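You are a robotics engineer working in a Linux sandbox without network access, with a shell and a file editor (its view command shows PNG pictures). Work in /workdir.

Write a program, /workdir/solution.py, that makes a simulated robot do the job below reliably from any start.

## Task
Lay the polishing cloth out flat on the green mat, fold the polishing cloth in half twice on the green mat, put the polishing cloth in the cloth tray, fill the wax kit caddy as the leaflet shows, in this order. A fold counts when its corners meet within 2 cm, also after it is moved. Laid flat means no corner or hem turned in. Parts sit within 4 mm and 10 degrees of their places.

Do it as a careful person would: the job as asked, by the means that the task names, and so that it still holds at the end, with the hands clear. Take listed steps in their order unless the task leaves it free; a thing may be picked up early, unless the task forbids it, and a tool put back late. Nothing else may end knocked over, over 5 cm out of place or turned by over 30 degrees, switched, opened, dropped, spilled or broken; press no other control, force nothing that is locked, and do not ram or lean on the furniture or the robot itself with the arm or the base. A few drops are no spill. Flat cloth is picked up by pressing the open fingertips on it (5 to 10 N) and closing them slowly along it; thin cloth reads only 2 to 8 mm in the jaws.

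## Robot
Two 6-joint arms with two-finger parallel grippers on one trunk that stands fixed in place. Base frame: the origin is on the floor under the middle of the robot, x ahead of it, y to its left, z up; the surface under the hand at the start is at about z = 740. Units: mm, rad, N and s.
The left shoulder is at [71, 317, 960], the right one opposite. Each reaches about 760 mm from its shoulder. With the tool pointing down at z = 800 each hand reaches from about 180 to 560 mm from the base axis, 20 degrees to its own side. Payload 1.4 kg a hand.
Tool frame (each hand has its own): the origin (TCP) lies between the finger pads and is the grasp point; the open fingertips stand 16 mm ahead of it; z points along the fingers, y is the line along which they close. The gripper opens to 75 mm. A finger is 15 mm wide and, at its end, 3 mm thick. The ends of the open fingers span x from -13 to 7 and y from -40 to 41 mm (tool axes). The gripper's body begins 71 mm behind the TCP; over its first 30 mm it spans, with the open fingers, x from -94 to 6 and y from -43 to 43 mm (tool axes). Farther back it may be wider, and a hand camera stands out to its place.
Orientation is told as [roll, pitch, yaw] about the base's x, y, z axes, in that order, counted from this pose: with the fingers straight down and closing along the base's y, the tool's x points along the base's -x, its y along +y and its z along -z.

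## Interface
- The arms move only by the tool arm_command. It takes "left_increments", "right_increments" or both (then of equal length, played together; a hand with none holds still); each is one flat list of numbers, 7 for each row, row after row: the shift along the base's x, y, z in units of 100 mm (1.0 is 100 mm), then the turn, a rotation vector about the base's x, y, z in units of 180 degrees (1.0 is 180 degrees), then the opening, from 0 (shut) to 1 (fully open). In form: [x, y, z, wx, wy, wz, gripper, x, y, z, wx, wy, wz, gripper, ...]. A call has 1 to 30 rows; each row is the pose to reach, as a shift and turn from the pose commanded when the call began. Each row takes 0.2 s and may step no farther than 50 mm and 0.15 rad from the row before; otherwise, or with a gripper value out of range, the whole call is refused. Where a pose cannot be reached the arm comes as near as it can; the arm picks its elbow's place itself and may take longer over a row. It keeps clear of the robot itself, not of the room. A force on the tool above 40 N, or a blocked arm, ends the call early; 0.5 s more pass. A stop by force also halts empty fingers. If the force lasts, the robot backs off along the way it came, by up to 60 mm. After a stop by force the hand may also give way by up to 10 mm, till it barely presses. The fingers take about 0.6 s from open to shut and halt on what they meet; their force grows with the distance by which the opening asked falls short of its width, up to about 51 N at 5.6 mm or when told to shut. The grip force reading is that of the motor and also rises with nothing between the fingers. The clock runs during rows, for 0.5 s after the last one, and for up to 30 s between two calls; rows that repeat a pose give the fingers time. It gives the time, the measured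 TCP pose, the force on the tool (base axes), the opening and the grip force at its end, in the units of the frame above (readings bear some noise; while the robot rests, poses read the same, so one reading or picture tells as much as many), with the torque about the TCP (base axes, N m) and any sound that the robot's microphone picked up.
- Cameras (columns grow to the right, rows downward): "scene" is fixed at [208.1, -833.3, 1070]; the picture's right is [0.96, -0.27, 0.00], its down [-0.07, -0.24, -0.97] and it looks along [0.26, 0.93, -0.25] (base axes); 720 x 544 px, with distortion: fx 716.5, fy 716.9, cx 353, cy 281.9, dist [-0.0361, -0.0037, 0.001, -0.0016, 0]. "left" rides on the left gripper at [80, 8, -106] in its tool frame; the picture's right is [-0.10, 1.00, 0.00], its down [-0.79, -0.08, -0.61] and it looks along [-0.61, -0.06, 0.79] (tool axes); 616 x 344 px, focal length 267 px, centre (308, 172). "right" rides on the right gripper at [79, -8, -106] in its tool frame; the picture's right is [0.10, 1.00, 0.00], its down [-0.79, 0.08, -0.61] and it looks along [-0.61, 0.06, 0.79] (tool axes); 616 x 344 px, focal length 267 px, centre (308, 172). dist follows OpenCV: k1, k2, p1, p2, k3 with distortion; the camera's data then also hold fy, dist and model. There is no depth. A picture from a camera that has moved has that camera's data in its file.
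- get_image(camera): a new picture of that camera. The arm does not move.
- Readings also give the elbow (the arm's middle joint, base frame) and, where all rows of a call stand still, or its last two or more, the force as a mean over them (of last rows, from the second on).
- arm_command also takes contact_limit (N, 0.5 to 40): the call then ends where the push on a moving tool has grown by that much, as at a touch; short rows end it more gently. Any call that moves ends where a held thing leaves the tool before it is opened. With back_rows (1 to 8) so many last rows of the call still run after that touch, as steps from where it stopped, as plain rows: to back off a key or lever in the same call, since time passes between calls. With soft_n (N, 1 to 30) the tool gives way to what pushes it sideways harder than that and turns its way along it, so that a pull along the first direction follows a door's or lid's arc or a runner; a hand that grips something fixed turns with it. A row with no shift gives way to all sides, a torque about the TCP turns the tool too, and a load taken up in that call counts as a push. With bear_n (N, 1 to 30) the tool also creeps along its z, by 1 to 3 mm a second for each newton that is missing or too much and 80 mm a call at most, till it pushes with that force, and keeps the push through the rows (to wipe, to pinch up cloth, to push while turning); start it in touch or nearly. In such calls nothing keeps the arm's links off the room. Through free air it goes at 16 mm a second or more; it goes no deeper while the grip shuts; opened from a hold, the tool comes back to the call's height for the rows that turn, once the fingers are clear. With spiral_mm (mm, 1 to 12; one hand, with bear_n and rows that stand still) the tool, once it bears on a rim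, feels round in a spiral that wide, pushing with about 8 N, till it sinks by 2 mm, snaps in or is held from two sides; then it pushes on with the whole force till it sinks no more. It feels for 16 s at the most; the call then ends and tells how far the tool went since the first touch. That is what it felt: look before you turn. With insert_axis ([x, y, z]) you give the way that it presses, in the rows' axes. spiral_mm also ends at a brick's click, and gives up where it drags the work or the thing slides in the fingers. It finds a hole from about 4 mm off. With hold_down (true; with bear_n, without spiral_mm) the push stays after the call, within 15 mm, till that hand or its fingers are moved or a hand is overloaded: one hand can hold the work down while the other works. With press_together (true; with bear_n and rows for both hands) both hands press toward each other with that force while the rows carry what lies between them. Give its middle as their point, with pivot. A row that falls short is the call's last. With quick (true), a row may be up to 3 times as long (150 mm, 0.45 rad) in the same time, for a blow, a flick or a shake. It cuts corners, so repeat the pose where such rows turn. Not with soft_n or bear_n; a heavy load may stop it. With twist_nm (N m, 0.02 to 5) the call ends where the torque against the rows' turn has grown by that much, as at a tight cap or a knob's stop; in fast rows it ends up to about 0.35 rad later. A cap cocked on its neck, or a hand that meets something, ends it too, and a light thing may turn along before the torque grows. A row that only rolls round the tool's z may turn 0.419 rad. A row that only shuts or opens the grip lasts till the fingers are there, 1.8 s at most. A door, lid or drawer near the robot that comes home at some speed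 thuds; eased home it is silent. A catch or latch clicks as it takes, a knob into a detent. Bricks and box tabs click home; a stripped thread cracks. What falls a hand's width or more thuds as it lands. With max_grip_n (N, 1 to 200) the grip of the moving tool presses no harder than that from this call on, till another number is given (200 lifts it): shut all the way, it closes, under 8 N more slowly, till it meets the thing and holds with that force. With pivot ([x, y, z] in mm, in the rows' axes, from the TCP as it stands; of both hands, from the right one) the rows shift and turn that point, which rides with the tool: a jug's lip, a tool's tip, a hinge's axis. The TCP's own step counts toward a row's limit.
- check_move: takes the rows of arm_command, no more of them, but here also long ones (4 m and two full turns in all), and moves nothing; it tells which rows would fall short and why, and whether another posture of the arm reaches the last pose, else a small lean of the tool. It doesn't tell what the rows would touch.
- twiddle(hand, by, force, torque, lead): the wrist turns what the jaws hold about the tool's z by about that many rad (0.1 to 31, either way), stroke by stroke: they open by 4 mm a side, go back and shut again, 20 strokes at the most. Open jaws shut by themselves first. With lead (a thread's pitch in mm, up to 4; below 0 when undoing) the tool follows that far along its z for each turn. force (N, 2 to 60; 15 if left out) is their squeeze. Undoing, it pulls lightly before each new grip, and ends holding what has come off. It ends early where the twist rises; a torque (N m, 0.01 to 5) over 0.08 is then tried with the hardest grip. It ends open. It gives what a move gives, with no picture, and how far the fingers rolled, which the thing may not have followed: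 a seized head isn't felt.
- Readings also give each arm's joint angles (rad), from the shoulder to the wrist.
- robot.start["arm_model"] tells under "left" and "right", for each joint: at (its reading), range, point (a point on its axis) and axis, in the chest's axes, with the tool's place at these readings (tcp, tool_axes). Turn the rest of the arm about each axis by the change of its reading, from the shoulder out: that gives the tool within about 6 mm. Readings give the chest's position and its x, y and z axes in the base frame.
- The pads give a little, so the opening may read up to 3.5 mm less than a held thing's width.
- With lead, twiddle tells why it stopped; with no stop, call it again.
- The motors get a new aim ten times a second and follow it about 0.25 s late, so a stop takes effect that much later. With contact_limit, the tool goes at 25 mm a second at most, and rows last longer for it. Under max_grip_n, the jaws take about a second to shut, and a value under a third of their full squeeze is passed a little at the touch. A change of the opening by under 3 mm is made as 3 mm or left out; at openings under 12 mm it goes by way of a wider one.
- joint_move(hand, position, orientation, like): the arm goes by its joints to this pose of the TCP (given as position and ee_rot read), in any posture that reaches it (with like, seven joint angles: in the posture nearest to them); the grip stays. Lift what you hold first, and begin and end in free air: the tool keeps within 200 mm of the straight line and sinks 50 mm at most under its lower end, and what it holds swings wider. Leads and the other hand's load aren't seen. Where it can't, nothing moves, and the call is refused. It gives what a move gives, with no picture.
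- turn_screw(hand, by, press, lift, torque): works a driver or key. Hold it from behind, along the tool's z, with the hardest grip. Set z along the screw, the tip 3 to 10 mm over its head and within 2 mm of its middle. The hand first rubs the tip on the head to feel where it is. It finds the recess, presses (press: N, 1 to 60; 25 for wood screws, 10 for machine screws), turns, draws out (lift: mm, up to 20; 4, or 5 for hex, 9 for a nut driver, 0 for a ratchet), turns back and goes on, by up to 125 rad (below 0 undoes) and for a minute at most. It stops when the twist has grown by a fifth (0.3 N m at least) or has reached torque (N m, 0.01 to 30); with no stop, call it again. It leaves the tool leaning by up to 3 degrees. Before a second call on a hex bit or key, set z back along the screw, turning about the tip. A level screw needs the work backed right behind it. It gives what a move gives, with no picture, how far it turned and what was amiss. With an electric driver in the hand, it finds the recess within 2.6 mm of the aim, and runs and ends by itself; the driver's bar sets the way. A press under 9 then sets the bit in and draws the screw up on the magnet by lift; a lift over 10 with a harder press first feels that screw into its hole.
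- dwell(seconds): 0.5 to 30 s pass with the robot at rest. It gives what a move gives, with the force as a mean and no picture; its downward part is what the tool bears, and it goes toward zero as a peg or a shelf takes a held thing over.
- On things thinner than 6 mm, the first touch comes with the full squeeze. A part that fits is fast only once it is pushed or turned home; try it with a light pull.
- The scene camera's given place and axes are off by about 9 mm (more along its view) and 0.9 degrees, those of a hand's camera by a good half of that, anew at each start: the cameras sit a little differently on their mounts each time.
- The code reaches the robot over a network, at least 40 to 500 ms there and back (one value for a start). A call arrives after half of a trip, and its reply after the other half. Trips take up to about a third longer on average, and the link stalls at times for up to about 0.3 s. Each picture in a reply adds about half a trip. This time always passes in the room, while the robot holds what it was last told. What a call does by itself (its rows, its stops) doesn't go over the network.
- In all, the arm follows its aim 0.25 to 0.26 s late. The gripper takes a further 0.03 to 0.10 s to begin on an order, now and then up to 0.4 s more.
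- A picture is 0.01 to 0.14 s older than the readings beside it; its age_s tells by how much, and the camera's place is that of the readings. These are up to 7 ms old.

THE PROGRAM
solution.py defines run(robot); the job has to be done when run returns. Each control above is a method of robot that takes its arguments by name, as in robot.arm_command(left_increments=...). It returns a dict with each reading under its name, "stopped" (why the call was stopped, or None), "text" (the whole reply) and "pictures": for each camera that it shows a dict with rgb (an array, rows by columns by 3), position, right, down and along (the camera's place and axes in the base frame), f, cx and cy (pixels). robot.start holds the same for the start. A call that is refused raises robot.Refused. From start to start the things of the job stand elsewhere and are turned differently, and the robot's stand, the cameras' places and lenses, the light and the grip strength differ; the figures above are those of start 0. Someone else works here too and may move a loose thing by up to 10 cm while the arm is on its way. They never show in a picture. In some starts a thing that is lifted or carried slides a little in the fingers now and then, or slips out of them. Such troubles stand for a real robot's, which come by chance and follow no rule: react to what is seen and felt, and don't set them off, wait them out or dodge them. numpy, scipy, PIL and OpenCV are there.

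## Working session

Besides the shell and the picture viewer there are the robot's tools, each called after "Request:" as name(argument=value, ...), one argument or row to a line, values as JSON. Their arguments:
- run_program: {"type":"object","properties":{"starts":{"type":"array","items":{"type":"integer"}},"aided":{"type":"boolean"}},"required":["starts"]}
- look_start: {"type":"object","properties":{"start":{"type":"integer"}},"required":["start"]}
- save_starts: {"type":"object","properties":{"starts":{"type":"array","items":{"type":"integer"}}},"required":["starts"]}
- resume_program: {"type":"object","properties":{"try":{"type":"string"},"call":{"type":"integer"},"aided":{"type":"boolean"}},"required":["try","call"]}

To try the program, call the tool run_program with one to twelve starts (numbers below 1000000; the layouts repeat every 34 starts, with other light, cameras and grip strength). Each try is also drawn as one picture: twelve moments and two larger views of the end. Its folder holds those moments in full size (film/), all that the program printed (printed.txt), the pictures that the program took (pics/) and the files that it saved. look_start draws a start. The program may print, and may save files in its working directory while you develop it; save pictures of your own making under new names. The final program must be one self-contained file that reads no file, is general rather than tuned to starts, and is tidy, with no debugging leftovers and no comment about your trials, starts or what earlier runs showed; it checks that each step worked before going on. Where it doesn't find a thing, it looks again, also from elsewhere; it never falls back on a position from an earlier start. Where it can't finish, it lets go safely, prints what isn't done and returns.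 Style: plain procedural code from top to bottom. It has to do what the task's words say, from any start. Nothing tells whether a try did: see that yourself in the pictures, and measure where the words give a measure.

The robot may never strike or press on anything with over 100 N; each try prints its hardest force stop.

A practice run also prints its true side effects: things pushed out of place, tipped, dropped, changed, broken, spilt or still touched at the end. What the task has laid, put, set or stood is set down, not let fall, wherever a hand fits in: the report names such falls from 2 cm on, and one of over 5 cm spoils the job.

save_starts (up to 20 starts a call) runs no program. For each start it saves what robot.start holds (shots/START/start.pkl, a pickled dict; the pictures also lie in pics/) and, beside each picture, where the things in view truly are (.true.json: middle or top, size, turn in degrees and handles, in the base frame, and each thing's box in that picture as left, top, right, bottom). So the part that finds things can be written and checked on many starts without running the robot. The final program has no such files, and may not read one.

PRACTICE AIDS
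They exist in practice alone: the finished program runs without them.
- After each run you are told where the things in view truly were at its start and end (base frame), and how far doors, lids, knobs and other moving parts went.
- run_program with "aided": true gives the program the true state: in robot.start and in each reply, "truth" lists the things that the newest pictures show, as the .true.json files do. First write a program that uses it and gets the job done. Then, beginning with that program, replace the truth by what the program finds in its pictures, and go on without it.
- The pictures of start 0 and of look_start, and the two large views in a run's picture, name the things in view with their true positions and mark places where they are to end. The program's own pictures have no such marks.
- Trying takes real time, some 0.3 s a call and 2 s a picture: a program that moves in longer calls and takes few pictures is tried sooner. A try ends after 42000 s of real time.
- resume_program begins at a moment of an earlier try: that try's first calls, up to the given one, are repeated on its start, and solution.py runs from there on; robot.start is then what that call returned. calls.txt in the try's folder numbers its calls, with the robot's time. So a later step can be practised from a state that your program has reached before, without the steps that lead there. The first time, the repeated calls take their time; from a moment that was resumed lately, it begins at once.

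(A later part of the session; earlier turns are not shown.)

```bash
cd /workdir; cat src/p3_sight.py
```

```text
# ---------------------------------------------------------------- cameras and calibration

def project(view, points):
    local = (points - view["place"]) @ view["axes"]
    return local[..., :2] / np.maximum(local[..., 2:], 1e-3) * view["f"] + view["centre"]


def rays(view, pixels):
    flat = (np.asarray(pixels, float) - view["centre"]) / view["f"]
    return at_height(flat, 1.0) @ view["axes"].T


def on_plane(view, pixels, z):
    ray = rays(view, pixels)
    return view["place"] + ray * ((z - view["place"][2]) / np.minimum(ray[..., 2], -1e-3))[..., None]


def sample(image, pixels):
    """Colours or values of a picture at any array of pixels."""
    flat = np.asarray(pixels, np.float32).reshape(-1, 2)
    padded = np.resize(flat, (len(flat) // 1000 + 1, 1000, 2))
    values = cv2.remap(image, padded, None, cv2.INTER_LINEAR, borderMode=cv2.BORDER_REPLICATE)
    return values.reshape((-1,) + image.shape[2:])[:len(flat)].reshape(pixels.shape[:-1] + image.shape[2:])


def free_pixels(hand, opening):
    """The part of a hand's picture that its own gripper does not hide."""
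    f, centre, size = state["lens"][hand]
    place, axes = camera_pose(hand, np.zeros(3), np.eye(3))
    view = {"place": place, "axes": axes, "f": f, "centre": centre}
    points = hand_points(opening)
    points = points[points[:, 0] < 10]
    mask = np.ones(size[::-1], np.uint8)
    finger = points[:, 2] > -70
    for part in (finger & (np.arange(len(points)) // 2 % 2 == 0), finger & (np.arange(len(points)) // 2 % 2 == 1), ~finger):
        cv2.fillConvexPoly(mask, cv2.convexHull(project(view, points[part]).round().astype(np.int32)), 0)
    rail = project(view, np.array([[8, -60, -62], [8, 60, -62], [8, 60, -100], [8, -60, -100.0]]))
    cv2.fillConvexPoly(mask, rail.round().astype(np.int32), 0)
    return cv2.erode(mask, np.ones((7, 7), np.uint8))


def sees(view, points):
    """Whether points fall on the free part of a picture."""
    pixels = project(view, points)
    inside = np.all((pixels > 2) & (pixels < np.array(view["free"].shape[::-1]) - 3), -1)
    return inside & (sample(view["free"], np.clip(pixels, -9, 9999)) > 0)


def behind_arm(place, points, hand, q):
    """Whether an arm hides points from a place."""
    centres, radii = padded_balls(hand, q)
    away = length(centres - place)
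    return np.any(unit(points - place) @ unit(centres - place).T > np.sqrt(np.maximum(1 - (0.85 * radii / away) ** 2, 0)), -1)


def look(hand):
    """A new picture with the best known pose of its camera."""
    picture = state["robot"].get_image(camera=hand)["pictures"][hand]
    place, turned = state["mount"][hand]
    axes = given_axes(picture) @ turned.T
    q = solve_chain(hand, picture["position"] - axes @ place, axes)
    view = {"hand": hand, "rgb": picture["rgb"], "q": read_angles(hand) if np.isnan(q).any() else q,
            "sense": read_sense(hand), "opening": jaw_width(hand), "other": read_angles(OTHER[hand]), "f": picture["f"],
            "centre": np.array([picture["cx"], picture["cy"]])}
    place_view(view)
    state["pictures"].append(view)  #DEV
    view["number"] = len(state["pictures"])  #DEV
    for old in state["pictures"][-24:-20]:  #DEV
        old.pop("shares", 0)  #DEV
    log("  picture", view["number"], hand)  #DEV
    return view


def place_view(view):
    view["place"], view["axes"] = camera_pose(view["hand"], *true_pose(view["hand"], view["q"], view["sense"]))
    view["free"] = free_pixels(view["hand"], view["opening"])
    pixels = table_grid((0, 0), view["free"].shape[::-1], 1)
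    view["free"][behind_arm(view["place"], view["place"] + rays(view, pixels), OTHER[view["hand"]], view["other"])] = 0
    view["soft"] = cv2.GaussianBlur(view["rgb"].astype(np.float32), (0, 0), 0.8) + 4


def camera_slopes(view, target):
    """How the camera shifts and turns, relative to the target, with each number of the estimate."""
    hand = view["hand"]
    places, axes, _, tool = chain(hand, view["q"] + joint_error(hand, view["q"]))
    torque = gravity_torque(hand, view["q"])
    joints = np.vstack([np.cross(axes, view["place"] - places).T, axes.T])
    own = np.zeros((6, 30))
    own[:, OFFSET], own[:, SAG], own[:, PLAY] = joints, joints * torque, joints * np.tanh(torque / 0.05)
    own[:3, SHIFT], own[:3, CAMERA_SHIFT], own[3:, CAMERA_TURN] = np.eye(3), tool, tool
    own[:, LEAN] = np.vstack([np.cross(np.eye(3), view["place"] - SHOULDER[hand]).T, np.eye(3)])
    slopes = np.zeros((6, len(state["estimate"])))
    slopes[:, SLOTS[hand]] = own
    swing = np.cross(UP, view["place"] - at_height(errors_of(target), 0))
    slopes[:, SLOTS[target]] = -np.array([[1, 0, 0, 0, 0, 0], [0, 1, 0, 0, 0, 0], [*swing, *UP]]).T
    return slopes


def learn(slopes, miss, noise):
    """Kalman update of the estimate."""
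    gain = state["doubt"] @ slopes.T @ np.linalg.inv(slopes @ state["doubt"] @ slopes.T + noise)
    state["estimate"] = state["estimate"] + gain @ miss
    state["doubt"] = state["doubt"] - gain @ slopes @ state["doubt"]


def register(view, target, misfit, gates):
    """Fit a picture's camera to the edges of the mat or the caddy, and learn from the correction.

    misfit(view) gives each edge point's distance, in pixels, from the target's nearest edge.
    """
    slopes = camera_slopes(view, target)
    jitter = np.diag(np.r_[np.full(3, 0.7), np.full(3, 0.15 * DEG)] ** 2)
    root = np.linalg.cholesky(slopes @ state["doubt"] @ slopes.T + jitter)

    def moved(numbers):
        change = root @ numbers
        return dict(view, place=view["place"] + change[:3], axes=spun(change[3:]) @ view["axes"])

    numbers = np.zeros(6)
    for gate in gates:
        near = np.abs(misfit(moved(numbers))) < gate
        if near.sum() < 40:
            return False
        weight = min(1.0, np.sqrt(60 / near.sum())) / max(0.4, gate / 8)

        def residuals(numbers):
            miss = np.clip(misfit(moved(numbers))[near], -2 * gate, 2 * gate)
            return np.r_[weight * miss / np.sqrt(1 + (3 * miss / gate) ** 2) ** 0.5, numbers]

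        fit = least_squares(residuals, numbers, method="lm", max_nfev=80)
        numbers = fit.x
    log("   ", target, "points", near.sum(), "of", len(near), "rms %.2f" % np.std(misfit(moved(numbers))[near]), "surprise %.1f" % length(numbers), "shift", (root @ numbers)[:3], "turn", (root @ numbers)[3:] / DEG)  #DEV
    if length(numbers) > 9:
        return False
    seen = fit.jac[:-6] @ np.linalg.inv(root)
    basis, triangle = np.linalg.qr(seen)
    before = errors_of(target).copy()
    learn(triangle @ slopes, triangle @ root @ numbers - basis.T @ fit.fun[:-6], triangle @ jitter @ triangle.T + np.eye(6))
    fitted, after = moved(numbers), errors_of(target)
    swing = turn(2, after[2] - before[2])
    view["place"] = at_height(after, 0) + swing @ (fitted["place"] - at_height(before, 0))
    view["axes"] = swing @ fitted["axes"]
    return True


def place_target(target, pose, spread):
    """Start the estimate of the mat's or the caddy's place and turn afresh."""
    slot = SLOTS[target]
    state["estimate"][slot] = pose
    state["doubt"][slot, :] = state["doubt"][:, slot] = 0
    state["doubt"][slot, slot] = np.diag(np.square(spread))


def to_local(target, points):
    x, y, yaw = errors_of(target)
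    return (points[..., :2] - (x, y)) @ turn(2, yaw)[:2, :2]


def from_local(target, points):
    x, y, yaw = errors_of(target)
    return np.asarray(points, float) @ turn(2, yaw)[:2, :2].T + (x, y)


def learn_fingertips(hand, views):
    """Tie the camera to the fingers, whose outline is the same in all pictures of the open hand."""
    f, centre, _ = state["lens"][hand]
    images = [view["soft"] for view in views if view["hand"] == hand and view["opening"] > FULL_OPENING - 1]
    profile = FINGER_PROFILE[:4]
    outline = np.vstack([np.c_[np.full(4, 5.5), profile[:, 2], profile[:, 0]][::-1], [5.5, 0, TIP_AHEAD],
                         np.c_[profile[:, 1], np.zeros(4), profile[:, 0]]]) + (0, FULL_OPENING / 2, 0)
    outline = np.vstack([np.linspace(a, b, 5, endpoint=False) for a, b in zip(outline, outline[1:])])

    def expected(points, change=np.zeros(6)):
        kept = state["estimate"].copy()
        errors_of(hand)[CAMERA_SHIFT.start:] += change
        place, axes = camera_pose(hand, np.zeros(3), np.eye(3))
        state["estimate"] = kept
        return project({"place": place, "axes": axes, "f": f, "centre": centre}, points)

    miss = []
    for side in (-1, 1):
        pixels = expected(outline * (1, side, 1))
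        normals = unit(across(np.gradient(pixels, axis=0)))
        shift = np.zeros(2)
        for span, step in ((22, 1.0), (1.5, 0.25)):
            shifts = shift + table_grid((-span, -span), (span + step, span + step), step).reshape(-1, 2)
            spots = pixels + shifts[:, None]
            contrast = sum(np.sqrt(length(sample(image, spots + normals) - sample(image, spots - normals))) for image in images)
            shift = shifts[np.argmax(contrast.mean(1))]
        miss += list(shift)
    tips = np.array([[0, side * (FULL_OPENING / 2 + 2), 5.0] for side in (-1, 1)])
    slopes = np.zeros((4, len(state["estimate"])))
    slopes[:, SLOTS[hand]][:, CAMERA_SHIFT.start:] = np.array([(expected(tips, change) - expected(tips)).ravel() * 1e3 for change in np.eye(6) * 1e-3]).T
    log("  fingertips", hand, "miss", np.array(miss))  #DEV
    if abs(miss[0] - miss[2]) > 20 or abs(miss[1] - miss[3]) > 6:
        return False
    learn(slopes, np.array(miss), np.eye(4) * 0.7 ** 2)
    return True


def viewpoint(hand, points, wish, opening=0.0, ignore=(), steady=25.0):
    """A posture whose camera is near the wished place and shows the points."""
    tilt, side, spin, dx, dy, dz = combinations(np.array([-20, -8, 4, 16, 30, 45]) * DEG, np.arange(-30, 31, 15) * DEG,
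                                                np.arange(-100, 101, 25) * DEG, [0, -45, -100, -170], [0, -50, 50], [0, -45, 45])
    outward = unit(at_height(wish - SHOULDER[hand], 0))
    places = wish + dx[:, None] * outward + dy[:, None] * np.cross(UP, outward) + dz[:, None] * UP
    axes = tool_turn(bearing(places - SHOULDER[hand]), tilt, side, spin)
    offset, camera_axes = camera_pose(hand, np.zeros(3), axes)
    f, centre, size = state["lens"][hand]
    local = (points - places[:, None]) @ camera_axes
    pixels = np.clip(local[..., :2] / np.maximum(local[..., 2:], 1e-3) * f + centre, -1, size) + 1
    room = cv2.distanceTransform(np.pad(free_pixels(hand, opening), 1), cv2.DIST_L2, 3)
    shown = np.minimum(room[pixels[..., 1].astype(int), pixels[..., 0].astype(int)], 12) / 12
    if OTHER[hand] in state["holding"]:
        distinct, index = np.unique(places, axis=0, return_inverse=True)
        shown *= ~np.array([behind_arm(place, points, OTHER[hand], state["goal"][OTHER[hand]]) for place in distinct])[index.ravel()]
    cost = 900 * (1 - shown.mean(1)) + length(places - wish)
    order = np.argsort(cost)[:3000]
    q = motor_angles(hand, (places - offset)[order], axes[order])
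    cost = cost[order] + steady * np.abs(q - state["goal"][hand]).max(1)
    usable = np.nonzero(slack(q) > 0.01)[0]
    usable = usable[np.argsort(cost[usable])]
    for begin in range(0, len(usable), 60):
        batch = usable[begin:begin + 60]
        clear = (clearance(hand, q[batch], opening, tuple(ignore) + (() if OTHER[hand] in state["holding"] else ("arm",))) > 25) & (true_pose(hand, q[batch])[0][:, 2] > state.get("floor", 800))
        if clear.any():
            return q[batch[np.argmax(clear)]]
    return None


def look_from(hand, points, wish, opening=0.0):
    q = viewpoint(hand, points, np.asarray(wish, float), opening)
    if q is not None:
        travel(hand, q, opening)
    return look(hand)


# ---------------------------------------------------------------- the mat

def mat_mask(soft):
    red, green, blue = np.moveaxis(soft, -1, 0)
    return (green > red * 1.04) & (green > blue * 0.98) & (green > 35) & (green < 180) & (green < red * 1.7)


def mat_points():
    corners = np.array([[1, 1], [0, 1], [-1, 1], [-1, 0], [-1, -1], [0, -1], [1, -1], [1, 0], [0, 0]])
    return at_height(from_local("mat", corners * MAT_HALF), MAT_Z)


def mat_edge_pixels(view):
    """Pixels where the mat borders on the wood, with the direction toward the wood."""
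    mask = cv2.morphologyEx(mat_mask(view["soft"]).astype(np.uint8), cv2.MORPH_OPEN, np.ones((3, 3)))
    outlines = [c[:, 0] for c in cv2.findContours(mask, cv2.RETR_EXTERNAL, cv2.CHAIN_APPROX_NONE)[0] if cv2.contourArea(c) > 400]
    pixels = np.vstack(outlines + [np.zeros((1, 2), int)])[::2].astype(float)
    blurred = cv2.GaussianBlur(mask.astype(np.float32), (0, 0), 2.5)
    outward = -unit(sample(np.dstack([cv2.Sobel(blurred, cv2.CV_32F, 1, 0), cv2.Sobel(blurred, cv2.CV_32F, 0, 1)]), pixels))
    steps = np.arange(-3, 6.01, 0.25)
    profile = sample(view["soft"], pixels[:, None] + steps[:, None] * outward[:, None])
    red, green, blue = profile[:, -3:].mean(1).T
    wood = (red > green * 1.03) & (red < green * 1.42) & (green > blue * 1.15) & (red > profile[:, 0, 0] * 1.4)
    wood &= np.all((pixels > 6) & (pixels < np.array(mask.shape[::-1]) - 7), 1)
    rise = np.diff(profile[..., 0] + profile[..., 1], axis=1)
    weight = np.maximum(rise - 0.5 * rise.max(1, keepdims=True), 0)
    return (pixels + (weight @ (steps[1:] - 0.125) / (weight.sum(1) + 1e-9))[:, None] * outward)[wood], outward[wood]


def register_on_mat(view, gates=(8, 3, 1.5)):
    pixels, outward = mat_edge_pixels(view)
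    flat = at_height((pixels - view["centre"]) / view["f"], 1.0)
    corners = mat_points()[[0, 2, 4, 6, 0]]
    middle = mat_points()[8]

    def misfit(view):
        starts, ends = corners[:-1].copy(), corners[1:].copy()
        facing = np.sum((view["place"] - starts) * ((starts + ends) / 2 - middle), 1) > 0
        starts[facing, 2] = ends[facing, 2] = TABLE_Z
        lines = np.cross(starts - view["place"], ends - view["place"]) @ view["axes"]
        lines /= length(lines[:, :2])[:, None]
        distance = flat @ lines.T * view["f"] + 1000 * (outward @ lines[:, :2].T < 0.9)
        return distance[np.arange(len(flat)), np.argmin(np.abs(distance), 1)]

    return register(view, "mat", misfit, gates)


def table_grid(low, high, cell):
    x, y = np.meshgrid(np.arange(low[0], high[0], cell), np.arange(low[1], high[1], cell))
    return np.stack([x, y], -1)


def locate_mat(views):
    """Best place and turn of the mat's rectangle over the green that the pictures show, and its share seen."""
    cell = 8.0
    grid = table_grid((-100, -1000), (1100, 1000), cell)
    votes = np.zeros(grid.shape[:2], np.float32)
    for view in views:
        points = at_height(grid, MAT_Z)
        colours = sample(view["soft"], np.clip(project(view, points), -9, 9999))
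        wood = (colours[..., 0] > colours[..., 1] * 1.03) & (colours[..., 0] < colours[..., 1] * 1.42) & (colours[..., 1] > colours[..., 2] * 1.15)
        votes += sees(view, points) * (mat_mask(colours) * 1.0 - wood + 0.7 * cloth_mask(colours))
    votes = np.clip(votes, -1, 1)
    best = (-np.inf, None)
    for yaw in np.arange(-45, 45, 3) * DEG:
        local = table_grid((-280, -280), (281, 281), cell) @ turn(2, yaw)[:2, :2]
        kernel = np.all(np.abs(local) < MAT_HALF, -1).astype(np.float32)
        score = cv2.filter2D(votes, -1, kernel / kernel.sum(), borderType=cv2.BORDER_CONSTANT)
        best = max(best, (float(score.max()), (*grid.reshape(-1, 2)[score.argmax()], yaw)))
    return np.array(best[1]), best[0]


def cloth_mask(soft):
    red, green, blue = np.moveaxis(soft, -1, 0)
    return (red > green * 1.42) & (green > blue * 0.95) & (red > 60) & (red < green * 3.2)


def calibrate():
    """Find the mat and learn the errors of both arms from pictures of it. Gives the later ones of them."""
    state["floor"] = 930.0
    views = [look(hand) for hand in HANDS]
    for hand, x, y in (("right", 420, -150), ("left", 420, 150), ("right", 420, -500), ("left", 420, 500)):
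        pose, share = locate_mat(views)
        log("mat", pose[:2], pose[2] / DEG, "share %.2f" % share)  #DEV
        if share > 0.6:
            break
        spot = np.array([x, y, MAT_Z])
        views.append(look_from(hand, spot + 150 * np.array([[1, 1, 0], [1, -1, 0], [-1, 1, 0], [-1, -1, 0]]), spot + (-170, 0, 420), FULL_OPENING))
    else:
        pose, share = locate_mat(views)
        if share < 0.4:
            raise GiveUp("the green mat was not found")
    place_target("mat", pose, (25, 25, 4 * DEG))
    sharp = []
    for hand in sorted(HANDS, key=lambda name: length(SHOULDER[name][:2] - pose[:2])):
        sign = 1 if hand == "left" else -1
        if arms_gap(hand, state["goal"][hand], state["goal"][OTHER[hand]]) < 400:
            park(OTHER[hand])
        fitted, tips = 0, False
        for number, offset in enumerate(((-230, 60, 400), (-60, 200, 360), (-120, -120, 330), (-200, 160, 300), (-40, 40, 420),
                                         (-150, 250, 420), (-250, -60, 330), (-100, 100, 300))):
            views.append(look_from(hand, mat_points(), mat_points()[8] + np.array(offset) * (1, sign, 1), FULL_OPENING))
            fitted += register_on_mat(views[-1], (8, 3, 1.5) if fitted > 1 else (50, 25, 10, 4, 1.5))
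            tips = tips or (number >= 3 and learn_fingertips(hand, views))
            if fitted >= 4 and tips:
                sharp += views[-3:]
                break
        else:
            raise GiveUp("the %s camera could not be calibrated on the mat" % hand)
    log("mat", errors_of("mat")[:2], errors_of("mat")[2] / DEG)  #DEV
    return sharp
```

```bash
cd /workdir; cat src/p7_kit_sight.py
```

```text
# ---------------------------------------------------------------- seeing the wax kit, the tray and the leaflet

# Tones are log red/green, log green/blue and log brightness, counted from those of the table's wood.
PALETTE = {"wood": [(0, 0, 0), (0, 0, -0.5)], "brown": [(0.14, 0.09, -0.25), (0.15, 0.08, -1.05)],
           "grey": [(-0.15, -0.31, -0.8), (-0.11, -0.25, -0.25), (-0.07, -0.2, -1.2)], "white": [(-0.17, -0.32, 0.3)],
           "green": [(-0.31, -0.26, -0.46)], "teal": [(-0.55, -0.2, -0.4), (-0.3, -0.02, -0.4)],
           "red": [(0.85, -0.16, -0.5), (0.52, -0.1, -0.5)], "pink": [(0.62, -0.5, -0.64), (0.36, -0.38, -0.7)],
           "purple": [(0.33, -1.17, -0.45), (0.22, -0.85, -0.4)], "yellow": [(0.02, 0.36, 0), (0.1, 0.72, -0.6)],
           "blue": [(-0.47, -0.69, -0.2)], "orange": [(0.4, 0.31, -0.28), (0.33, 0.1, -0.1)]}

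# The parts in the leaflet's order. hole: x, y and radius in the caddy; grip: the height, width and force with
# which it is held; bands: radius, lower and upper end and colour of each cylinder, the most telling one first.
KIT = {
    "polish bottle": {"hole": (-80.0, 30.0, 22.0), "grip": (109, 24, 40),
                      "bands": [(21, 22, 88, "red"), (16, 88, 97, "red"), (12, 97, 115, "grey"), (21, 0, 22, "red")]},
    "glass rinse bottle": {"hole": (-20.0, 30.0, 20.0), "grip": (104, 24, 40),
                           "bands": [(19, 22, 84, "teal"), (15, 84, 93, "teal"), (12, 93, 110, "white"), (19, 0, 22, "teal")]},
    "tire gel bottle": {"hole": (38.0, 30.0, 18.0), "grip": (95, 24, 40),
                        "bands": [(12, 85, 100, "yellow"), (17, 22, 77, "grey"), (14, 77, 85, "grey"), (17, 0, 22, "grey")]},
    "detailing brush": {"hole": (88.0, 30.0, 10.2), "grip": (115, 24, 40),
                        "bands": [(8.7, 26, 100, "purple"), (12, 100, 125, None), (8.7, 0, 26, "purple")]},
    "car wax tin": {"hole": (-74.0, -28.0, 28.0), "grip": (42, 56, 30),
                    "bands": [(27, 0, 36, "yellow"), (28, 36, 46, "yellow")]},
    "buffing pad": {"hole": (4.0, -28.0, 24.0), "grip": (48, 21, 12),
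                    "bands": [(23, 0, 26, "grey"), (22.5, 26, 30, "grey"), (11, 30, 55, "grey")]},
    "waxing pad": {"hole": (76.0, -28.0, 24.0), "grip": (48, 21, 12),
                   "bands": [(23, 0, 26, "pink"), (22.5, 26, 30, "grey"), (11, 30, 55, "grey")]}}
SEARCH_ORDER = ("polish bottle", "glass rinse bottle", "detailing brush", "car wax tin", "tire gel bottle", "waxing pad", "buffing pad")
CADDY_HALF, CADDY_TOP, HOLE_FLOOR, STAND_FLOOR = np.array([115.0, 66.0]), 770.0, 748.0, 744.0
TABLE_FRONT, TABLE_LEFT = -195.0, 675.0  # How far from the mat's middle a part can stand on the table.
KIT_MIDDLE, KIT_HALF = np.array([65.0, 380.0]), np.array([240.0, 260.0])  # The table beside the mat.
TRAY_HALF, TRAY_TOP = np.array([128.0, 113.0]), 768.0


def colour_shares(view):
    """How well each pixel matches each colour of the palette, from 0 to 1."""
    if "shares" not in view:
        red, green, blue = np.moveaxis(np.log(view["soft"]), -1, 0)
        tones = np.dstack([red - green, green - blue, np.log(view["soft"].mean(-1))])
        spots, wood = tones[::4, ::4][view["free"][::4, ::4] > 0], state["wood"][view["hand"]]
        for reach in (0.12, 0.08, 0.06):
            near = length(spots[:, :2] - wood[:2]) < reach
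            wood = np.median(spots[near], 0) if near.mean() > 0.08 else wood
        state["wood"][view["hand"]] = 0.8 * state["wood"][view["hand"]] + 0.2 * wood
        weights = np.array([1, 1, 0.2], np.float32)
        tones = ((tones - wood) * weights).astype(np.float32)
        distances = np.array([np.min([length(tones - np.float32(tone) * weights) for tone in PALETTE[colour]], 0) for colour in PALETTE])
        shares = np.exp((distances.min(0) - distances) / 0.025)
        view["shares"] = dict(zip(PALETTE, shares / shares.sum(0)), dark=np.clip(-1.9 - tones[..., 2] / 0.06, 0, 1))
    return view["shares"]


def best_fit(score, spread, rounds=9, count=60):
    """The numbers near zero that score best: random trials, drawn ever closer round the best ones."""
    random, middle, root = np.random.default_rng(0), np.zeros(len(spread)), np.diag(spread)
    for _ in range(rounds):
        trials = middle + random.normal(size=(count, len(spread))) @ root.T
        good = trials[np.argsort(-score(trials))[:count // 5]]
        root = np.linalg.cholesky((good - middle).T @ (good - middle) / len(good) + 0.1 * root @ root.T)
        middle = good.mean(0)
    return middle


def colour_peaks(views, colour, z, radius, count):
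    """The places at a height where the pictures show most of a colour."""
    cell, middle = 4.0, errors_of("mat")[:2]
    grid = table_grid(middle - (300, 600), middle + (520, 760), cell)
    points, total, number = at_height(grid, z), 0.0, 0.5
    for view in views:
        seen = sees(view, points)
        total, number = total + seen * sample(colour_shares(view)[colour], np.clip(project(view, points), -9, 9999)), number + seen
    blurred = [cv2.GaussianBlur(np.float32(total / number), (0, 0), size * radius / cell) for size in (0.5, 1.2)]
    score = (blurred[0] - blurred[1]) * (to_local("mat", grid)[..., 0] > TABLE_FRONT) * (to_local("mat", grid)[..., 1] < TABLE_LEFT)
    peaks = np.argwhere((score == cv2.dilate(score, np.ones((9, 9)))) & (score > 0.01))
    return grid[tuple(peaks[np.argsort(-score[tuple(peaks.T)])[:count]].T)]


def box_corners(half, top):
    return np.array(list(itertools.product((-half[0], half[0]), (-half[1], half[1]), (TABLE_Z, top))))


def find_solid(views, colours, corners, places, yaws):
    """Place and turn of a convex thing of these colours, searched from some places and turns on; or None."""
    maps = [np.float32((2 * sum(colour_shares(view)[colour] for colour in colours) - 0.8) * view["free"])[::2, ::2] for view in views]

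    def cover(poses):
        total, area = np.zeros(len(poses)), np.zeros(len(poses))
        points = at_height(poses, 0)[:, None] + corners @ np.swapaxes(turn(2, poses[:, 2]), 1, 2)
        for view, values in zip(views, maps):
            depth = (points - view["place"]) @ view["axes"][:, 2]
            for index, pixels in enumerate(project(view, points) / 2):
                if depth[index].min() > 40:
                    mask = cv2.fillConvexPoly(np.zeros(values.shape, np.uint8), cv2.convexHull(np.int32(pixels * 16)), 1, shift=4)
                    pixel_area = (2 * depth[index].mean() / view["f"]) ** 2
                    total[index] += pixel_area * cv2.mean(values, mask)[0] * cv2.countNonZero(mask)
                    area[index] += pixel_area * cv2.countNonZero(mask & view["free"][::2, ::2])
        return total, area

    size, starts = length(corners[:, :2]).max(), np.array([(*xy, yaw + errors_of("mat")[2]) for xy in places for yaw in yaws])
    if not len(starts):
        return None
    start = starts[np.argmax(cover(starts)[0])]
    pose = start + best_fit(lambda changes: cover(start + changes)[0], (size / 6, size / 6, 10 * DEG), 9, 40)
    total, area = cover(pose[None])
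    log("   solid", colours, to_local("mat", pose), "yaw %.1f" % (pose[2] / DEG), "match %.2f" % (total / area)[0], "area %.2f" % (area[0] / size ** 2))  #DEV
    return pose if total > 0.45 * area and area > 1.5 * size ** 2 else None


def find_tray(views):
    pose = find_solid(views, ["blue"], box_corners(TRAY_HALF, TRAY_TOP), colour_peaks(views, "blue", TRAY_TOP, 90, 3), np.arange(-30, 31, 15) * DEG)
    if pose is not None:
        state["fixtures"]["tray"] = (at_height(pose, (TABLE_Z + TRAY_TOP) / 2), turn(2, pose[2]), np.r_[TRAY_HALF, (TRAY_TOP - TABLE_Z) / 2])
    return pose is not None


def find_leaflet(views):
    """The leaflet leans back on a prop; both are kept as boards that the arms stay clear of."""
    corners = np.array([(x, y, z) for y in (-210, 210) for x, z in ((-96, TABLE_Z), (34, 1005), (96, TABLE_Z))])
    pose = find_solid(views, ["white", "grey"], corners, from_local("mat", table_grid((300, -150), (451, 201), 50).reshape(-1, 2)), np.array([-15, 0, 15]) * DEG)
    if pose is not None:
        for name, low in (("leaflet", corners[0]), ("prop", corners[2])):
            edge = corners[1] - low
            state["fixtures"][name] = (at_height(pose, 0) + turn(2, pose[2]) @ ((low + edge / 2) * (1, 0, 1)),
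                                       turn(2, pose[2]) @ turn(1, np.arctan2(edge[0], edge[2])), np.array([5, 214, length(edge) / 2 + 4]))
    return pose is not None


def under_leaflet(point):
    """Whether a point lies under the leaflet or behind it, where its drawings of the parts seem to be."""
    centre, axes, half = state["fixtures"]["leaflet"]
    return abs((point - centre) @ axes[:, 1]) < half[1] and (at_height(point, TABLE_Z) - centre) @ axes[:, 0] > -12


def bands_of(name):
    """The bands of a part, without what is sunk into the caddy."""
    sunk = CADDY_TOP - HOLE_FLOOR if name in state["seated"] else 0
    return [(radius, max(low, sunk), high, colour) for radius, low, high, colour in KIT[name]["bands"] if high > sunk]


def band_gaps(place, ways, name, feet, axes):
    """For each pose of a part and each ray: how far the ray passes outside of the part, and the band that it meets first."""
    radius, low, high = np.float32([band[:3] for band in bands_of(name)]).T[:, :, None, None]
    origin, ways, axes = np.float32(place - feet), np.float32(ways), np.float32(axes)
    height, rise = np.sum(origin * axes, 1, keepdims=True), axes @ ways.T + 1e-6
    flat = np.maximum(1 - rise ** 2, 1e-5)
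    closest = (height * rise - origin @ ways.T) / flat
    miss = np.maximum(np.sum(origin ** 2, 1, keepdims=True) - height ** 2 - flat * closest ** 2, 0)
    first, last = np.minimum((low - height) / rise, (high - height) / rise), np.maximum((low - height) / rise, (high - height) / rise)
    gaps = np.sqrt(miss + flat * (np.clip(closest, first, last) - closest) ** 2) - radius
    entry = np.where(gaps < 0, np.maximum(first, closest - np.sqrt(np.maximum(radius ** 2 - miss, 0) / flat)), np.inf)
    return gaps.min(0), entry.argmin(0)


def behind_parts(view, ways, ignore=()):
    """Whether these rays meet a known part."""
    hidden = np.zeros(len(ways), bool)
    for name, part in state["parts"].items():
        if name not in ignore:
            hidden |= band_gaps(view["place"], ways, name, part["foot"][None], part["axis"][None])[0][0] < 2.5
    return hidden


def part_patch(view, name, foot, axis, margin, most):
    """Rays through the pixels round a part, what each of them tells for each band, and the area that each stands for."""
    pixels = table_grid((0, 0), view["free"].shape[::-1], 1)
    coarse = band_gaps(view["place"], unit(rays(view, pixels[::4, ::4])).reshape(-1, 3), name, foot[None], axis[None])[0]
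    depth = (foot + 40 * axis - view["place"]) @ view["axes"][:, 2]
    near = cv2.resize(np.uint8(coarse < margin).reshape(pixels[::4, ::4].shape[:2]), None, fx=4, fy=4, interpolation=cv2.INTER_NEAREST)
    stride = max(1, int(np.sqrt(near.sum() / most) + 0.5))
    column, row = pixels[::stride, ::stride][(near & view["free"])[::stride, ::stride] * (depth > 30) > 0].T
    ways, shares = unit(rays(view, np.c_[column, row])), {colour: share[row, column] for colour, share in colour_shares(view).items()}
    pale = shares["grey"] + shares["white"]
    shares.update(grey=np.maximum(pale - 0.5 * shares["white"], shares["dark"] * (shares["wood"] + shares["yellow"])), white=pale)
    votes = np.array([0 * pale if colour is None else np.maximum(2 * shares[colour], 0.95 * ("bottle" in name) * pale) - 1
                      for _, _, _, colour in bands_of(name)])
    if foot[2] < HOLE_FLOOR and bands_of(name)[-1][1] == 0:
        votes[-1] = np.maximum(votes[-1], 0)  # On the table, a bottle's foot mirrors the wood, and the brush's is in its stand.
    free = ~behind_parts(view, ways, (name,))
    return view["place"], ways[free], votes[:, free], (stride * depth / view["f"]) ** 2


def fit_part(views, name, foot, axis, shifts, turns=(), most=1500):
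    """The pose near a guess at which a part fits the pictures best, and how well, from -1 to 1.

    shifts and turns are the vectors by which the guess may be off; it turns about the part's grip.
    """
    shifts, turns, grip = np.reshape(shifts, (-1, 3)), np.reshape(turns, (-1, 3)), KIT[name]["grip"][0]
    patches = [part_patch(view, name, foot, axis, 8 + 2 * length(shifts).max() + 150 * length(turns).max(initial=0), most) for view in views]
    patches = [patch for patch in patches if len(patch[1])]

    def poses(numbers):
        axes = spun(numbers[:, len(shifts):] @ turns) @ axis
        return foot + numbers[:, :len(shifts)] @ shifts + grip * (axis - axes), axes

    def score(numbers):
        total = -2.0 * np.sum(numbers ** 2, 1)
        for place, ways, votes, area in patches:
            gaps, bands = band_gaps(place, ways, name, *poses(numbers))
            total += area * np.sum((gaps < 0) * votes[bands, np.arange(len(ways))], 1)
        return total

    feet, axes = poses(best_fit(score, np.ones(len(shifts) + len(turns)), 5 + len(shifts) + len(turns), 20 + 10 * len(shifts))[None])
    whole, own, halo = np.zeros(2), np.zeros(2), np.zeros(2)
    for place, ways, votes, area in patches:
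        gaps, bands = (result[0] for result in band_gaps(place, ways, name, feet, axes))
        inside, ring = (gaps < 0) * votes[bands, np.arange(len(ways))], (gaps > 3) & (gaps < 8)
        whole += area * np.sum([inside, np.abs(inside)], 1)
        own += area * np.sum([inside, np.abs(inside)] * (bands == 0), 1)
        halo += area * np.sum([ring & (votes[0] > 0.6), ring], 1)
    match = min(whole[0] / (whole[1] + 150), own[0] / (own[1] + 50) + 0.3 + (bands_of(name)[0][3] == "grey")) - halo[0] / (halo[1] + 1)
    return feet[0], axes[0], match


def note_part(name, foot, axis=UP):
    state["parts"][name] = {"foot": foot, "axis": axis}
    if name == "detailing brush" and foot[2] == STAND_FLOOR:
        state["fixtures"]["stand"] = (at_height(foot, TABLE_Z + 15), np.eye(3), np.array([32, 32, 15.0]))


def find_part(views, name, fallen=False):
    """Search the pictures for a part that stands on the table or, if it may have fallen, lies there or stands on the caddy."""
    radius, low, high, colour = KIT[name]["bands"][0]
    rest, middle = STAND_FLOOR if name == "detailing brush" else TABLE_Z, (low + high) / 2
    state["parts"].pop(name, None)
    if name == "buffing pad" and "waxing pad" not in state["parts"]:
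        return False  # From above the pads look alike, so the pink one has to be known first.
    count, level = 8 if colour == "grey" else 4, 12 * np.eye(3)[:2]
    fits = [fit_part(views, name, at_height(xy, rest), UP, level, most=400) for xy in colour_peaks(views, colour, rest + middle, radius, count)]
    if fallen:
        fits += [fit_part(views, name, at_height(xy, CADDY_TOP), UP, level, most=400)
                 for xy in colour_peaks(views, colour, CADDY_TOP + middle, radius, count) if box_distance(at_height(xy, CADDY_TOP), state["fixtures"]["caddy"]) < 5]
        lying = TABLE_Z + max(band[0] for band in KIT[name]["bands"])
        fits += [fit_part(views, name, at_height(xy, lying) - middle * axis, axis, level, [0.35 * UP], 300)
                 for xy in colour_peaks(views, colour, lying, radius, 3) for axis in at_height(heading(np.arange(6) * np.pi / 3), 0)]
    fits = [(match - 0.05 * (1 - axis[2]), foot, axis) for foot, axis, match in fits if not under_leaflet(foot + middle * axis)
            and all(part_distance(foot + middle * axis, other, part["foot"], part["axis"]) > 5 for other, part in state["parts"].items())]
    log("   part", name, [(round(float(match), 2), to_local("mat", foot).round().tolist(), int(axis[2])) for match, foot, axis in sorted(fits, key=lambda fit: -fit[0])[:3]])  #DEV
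    match, foot, axis = max(fits, key=lambda fit: fit[0], default=(0, None, None))
    if match > 0.45:
        note_part(name, foot, axis)
    return match > 0.45


def caddy_outline(view):
    """Points on the holes' rims and on the caddy's outline as the view has it, each with a point on its lighter side."""
    points, lighter = [], []
    for x, y, radius in (part["hole"] for part in KIT.values()):
        out = heading(np.linspace(0, 2 * np.pi, int(1.2 * radius) + 6, endpoint=False))
        points.append(at_height((x, y) + radius * out, CADDY_TOP))
        lighter.append(out)
    for out in heading(np.arange(4) * np.pi / 2):
        reach, width = np.abs(out) @ CADDY_HALF, np.abs(across(out)) @ CADDY_HALF
        side = reach * out + np.arange(6 - width, width - 5, 7.0)[:, None] * across(out)
        points.append(at_height(side, TABLE_Z if to_local("caddy", view["place"]) @ out > reach else CADDY_TOP))
        lighter.append(np.tile(out, (len(side), 1)))
    points, lighter = np.vstack(points), np.vstack(lighter)
    return [at_height(from_local("caddy", points[:, :2] + shift), points[:, 2]) for shift in (0, lighter)]


def caddy_edges(view, reach):
    """The caddy's outline points for which the picture has an edge within reach, that edge's pixels and normals, and their share."""
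    points, beside = caddy_outline(view)
    shown = sees(view, points) & ~behind_parts(view, unit(points - view["place"]))
    points, beside = points[shown], beside[shown]
    pixels = project(view, points)
    along = unit(project(view, points + np.cross(UP, beside - points)) - pixels)
    normals = across(along) * np.sign(np.sum(across(along) * (project(view, beside) - pixels), 1))[:, None]
    steps = np.arange(-reach - 1, reach + 1.01, 0.25)
    shade = np.log(sample(view["soft"], pixels[:, None] + steps[:, None] * normals[:, None]).sum(-1))
    rise = shade[:, 8:] - shade[:, :-8]
    pixels = pixels + steps[4:-4][np.argmax(rise - 0.004 * np.abs(steps[4:-4]), 1)][:, None] * normals
    brown = np.maximum(*[sample(colour_shares(view)["brown"], pixels + step * normals) for step in (-2.5, 2.5)])
    found = (rise.max(1) > 0.1) & (brown > 0.5)
    return points[found], pixels[found], normals[found], found.sum() / max(len(found), 60)


def register_on_caddy(view, least=0.43, reach=6):
    """Correct a picture's camera and the caddy's place by the caddy's edges. Tells whether they are where they were expected."""
    kept = state["estimate"].copy(), state["doubt"].copy(), view["place"], view["axes"]
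    for reach, gates in ((reach, (reach, reach / 2)), (2.5, (2.5, 1.2))):
        points, pixels, normals, _ = caddy_edges(view, reach)
        local = at_height(to_local("caddy", points), points[:, 2])
        state["estimate"], state["doubt"], view["place"], view["axes"] = kept[0].copy(), kept[1].copy(), *kept[2:]
        points = at_height(from_local("caddy", local[:, :2]), local[:, 2])
        if not register(view, "caddy", lambda moved: np.sum((project(moved, points) - pixels) * normals, 1), (8, *gates)):
            break
    else:
        log("    caddy share %.2f" % caddy_edges(view, 1)[3])  #DEV
        if caddy_edges(view, 1)[3] > least:
            note_caddy()
            return True
    state["estimate"], state["doubt"], view["place"], view["axes"] = kept
    return False


def hole_of(name):
    return from_local("caddy", KIT[name]["hole"][:2])


def note_caddy():
    state["fixtures"]["caddy"] = (at_height(errors_of("caddy"), (TABLE_Z + CADDY_TOP) / 2), turn(2, errors_of("caddy")[2]),
                                  np.r_[CADDY_HALF, (CADDY_TOP - TABLE_Z) / 2])
    for name in state["seated"]:
        note_part(name, at_height(hole_of(name), HOLE_FLOOR))


def find_caddy(views):
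    """Search the pictures for the caddy; its holes tell which way round it stands."""
    pose = find_solid(views, ["brown"], box_corners(CADDY_HALF, CADDY_TOP), colour_peaks(views, "brown", CADDY_TOP, 66, 6), np.arange(0, 180, 15) * DEG)
    if pose is None:
        return False
    tried = []
    for view, yaw in itertools.product(views, (0, np.pi)):
        place_target("caddy", pose + (0, 0, yaw), (5, 5, 2 * DEG))
        note_caddy()
        tried.append((len(caddy_edges(view, 3)[0]), yaw, view))
    for _, yaw, view in sorted(tried, key=lambda trial: -trial[0])[:4]:
        place_target("caddy", pose + (0, 0, yaw), (5, 5, 2 * DEG))
        note_caddy()
        if register_on_caddy(view, 0.6):
            return True
    return False


def survey_kit(names, caddy, middle, half, fallen=False):
    """Look over a patch of the table till these parts, and the caddy if asked for, are found. Gives what is still missing."""
    points = middle + table_grid(-half, half + 1, 40).reshape(-1, 2)
    views, shown, missing = [], np.zeros(len(points)), [name for name in SEARCH_ORDER if name in names] + ["caddy"] * caddy
    state["floor"] = 960.0
    for number in range(9):
        wanted = points[shown == shown.min()]
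        wanted = wanted[length(wanted - wanted[np.argmax(length(wanted - middle))]) < 380]
        aside = 110 * heading(np.pi + 2.4 * (number // 3))
        views.append(look_from("left", np.vstack([at_height(wanted, z) for z in (TABLE_Z, 840)]), at_height(wanted.mean(0) + aside, 1170), FULL_OPENING))
        register_on_mat(views[-1])
        shown += (sees(views[-1], at_height(points, TABLE_Z)) & sees(views[-1], at_height(points, 840))) + 0.3 * (length(points[:, None] - wanted).min(1) == 0)
        if np.mean(shown >= 1) > 0.85 or number >= 3:
            missing = [name for name in missing if not (find_caddy(views[-5:]) if name == "caddy" else find_part(views[-5:], name, fallen))]
        if not missing:
            break
    return missing


def survey_room(views):
    """Find the leaflet, the tray and the kit, so that the arms can keep clear of them."""
    behind = at_height(from_local("mat", table_grid((250, -250), (351, 251), 100).reshape(-1, 2)), 870)
    for back in (0, 80, 160):
        if find_leaflet(views):
            break
        views.append(look_from(near_hand(), behind, mat_points()[8] + (-100 - back, 0, 420), FULL_OPENING))
    else:
        raise GiveUp("the leaflet was not found")
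    survey_tray()
    park("right")
    missing = survey_kit(KIT, True, from_local("mat", KIT_MIDDLE), KIT_HALF)
    log("MISSING", missing)  #DEV


def survey_tray():
    views, middle = [], at_height(from_local("mat", (0, -355)), TRAY_TOP)
    for reach, back in ((140, 60), (200, 130), (260, 0)):
        views.append(look_from("right", middle + box_corners((reach, reach), TRAY_TOP) * (1, 1, 0), middle + (-back, 0, 420), FULL_OPENING))
        register_on_mat(views[-1])
        if find_tray(views):
            return
    raise GiveUp("the cloth tray was not found")
```

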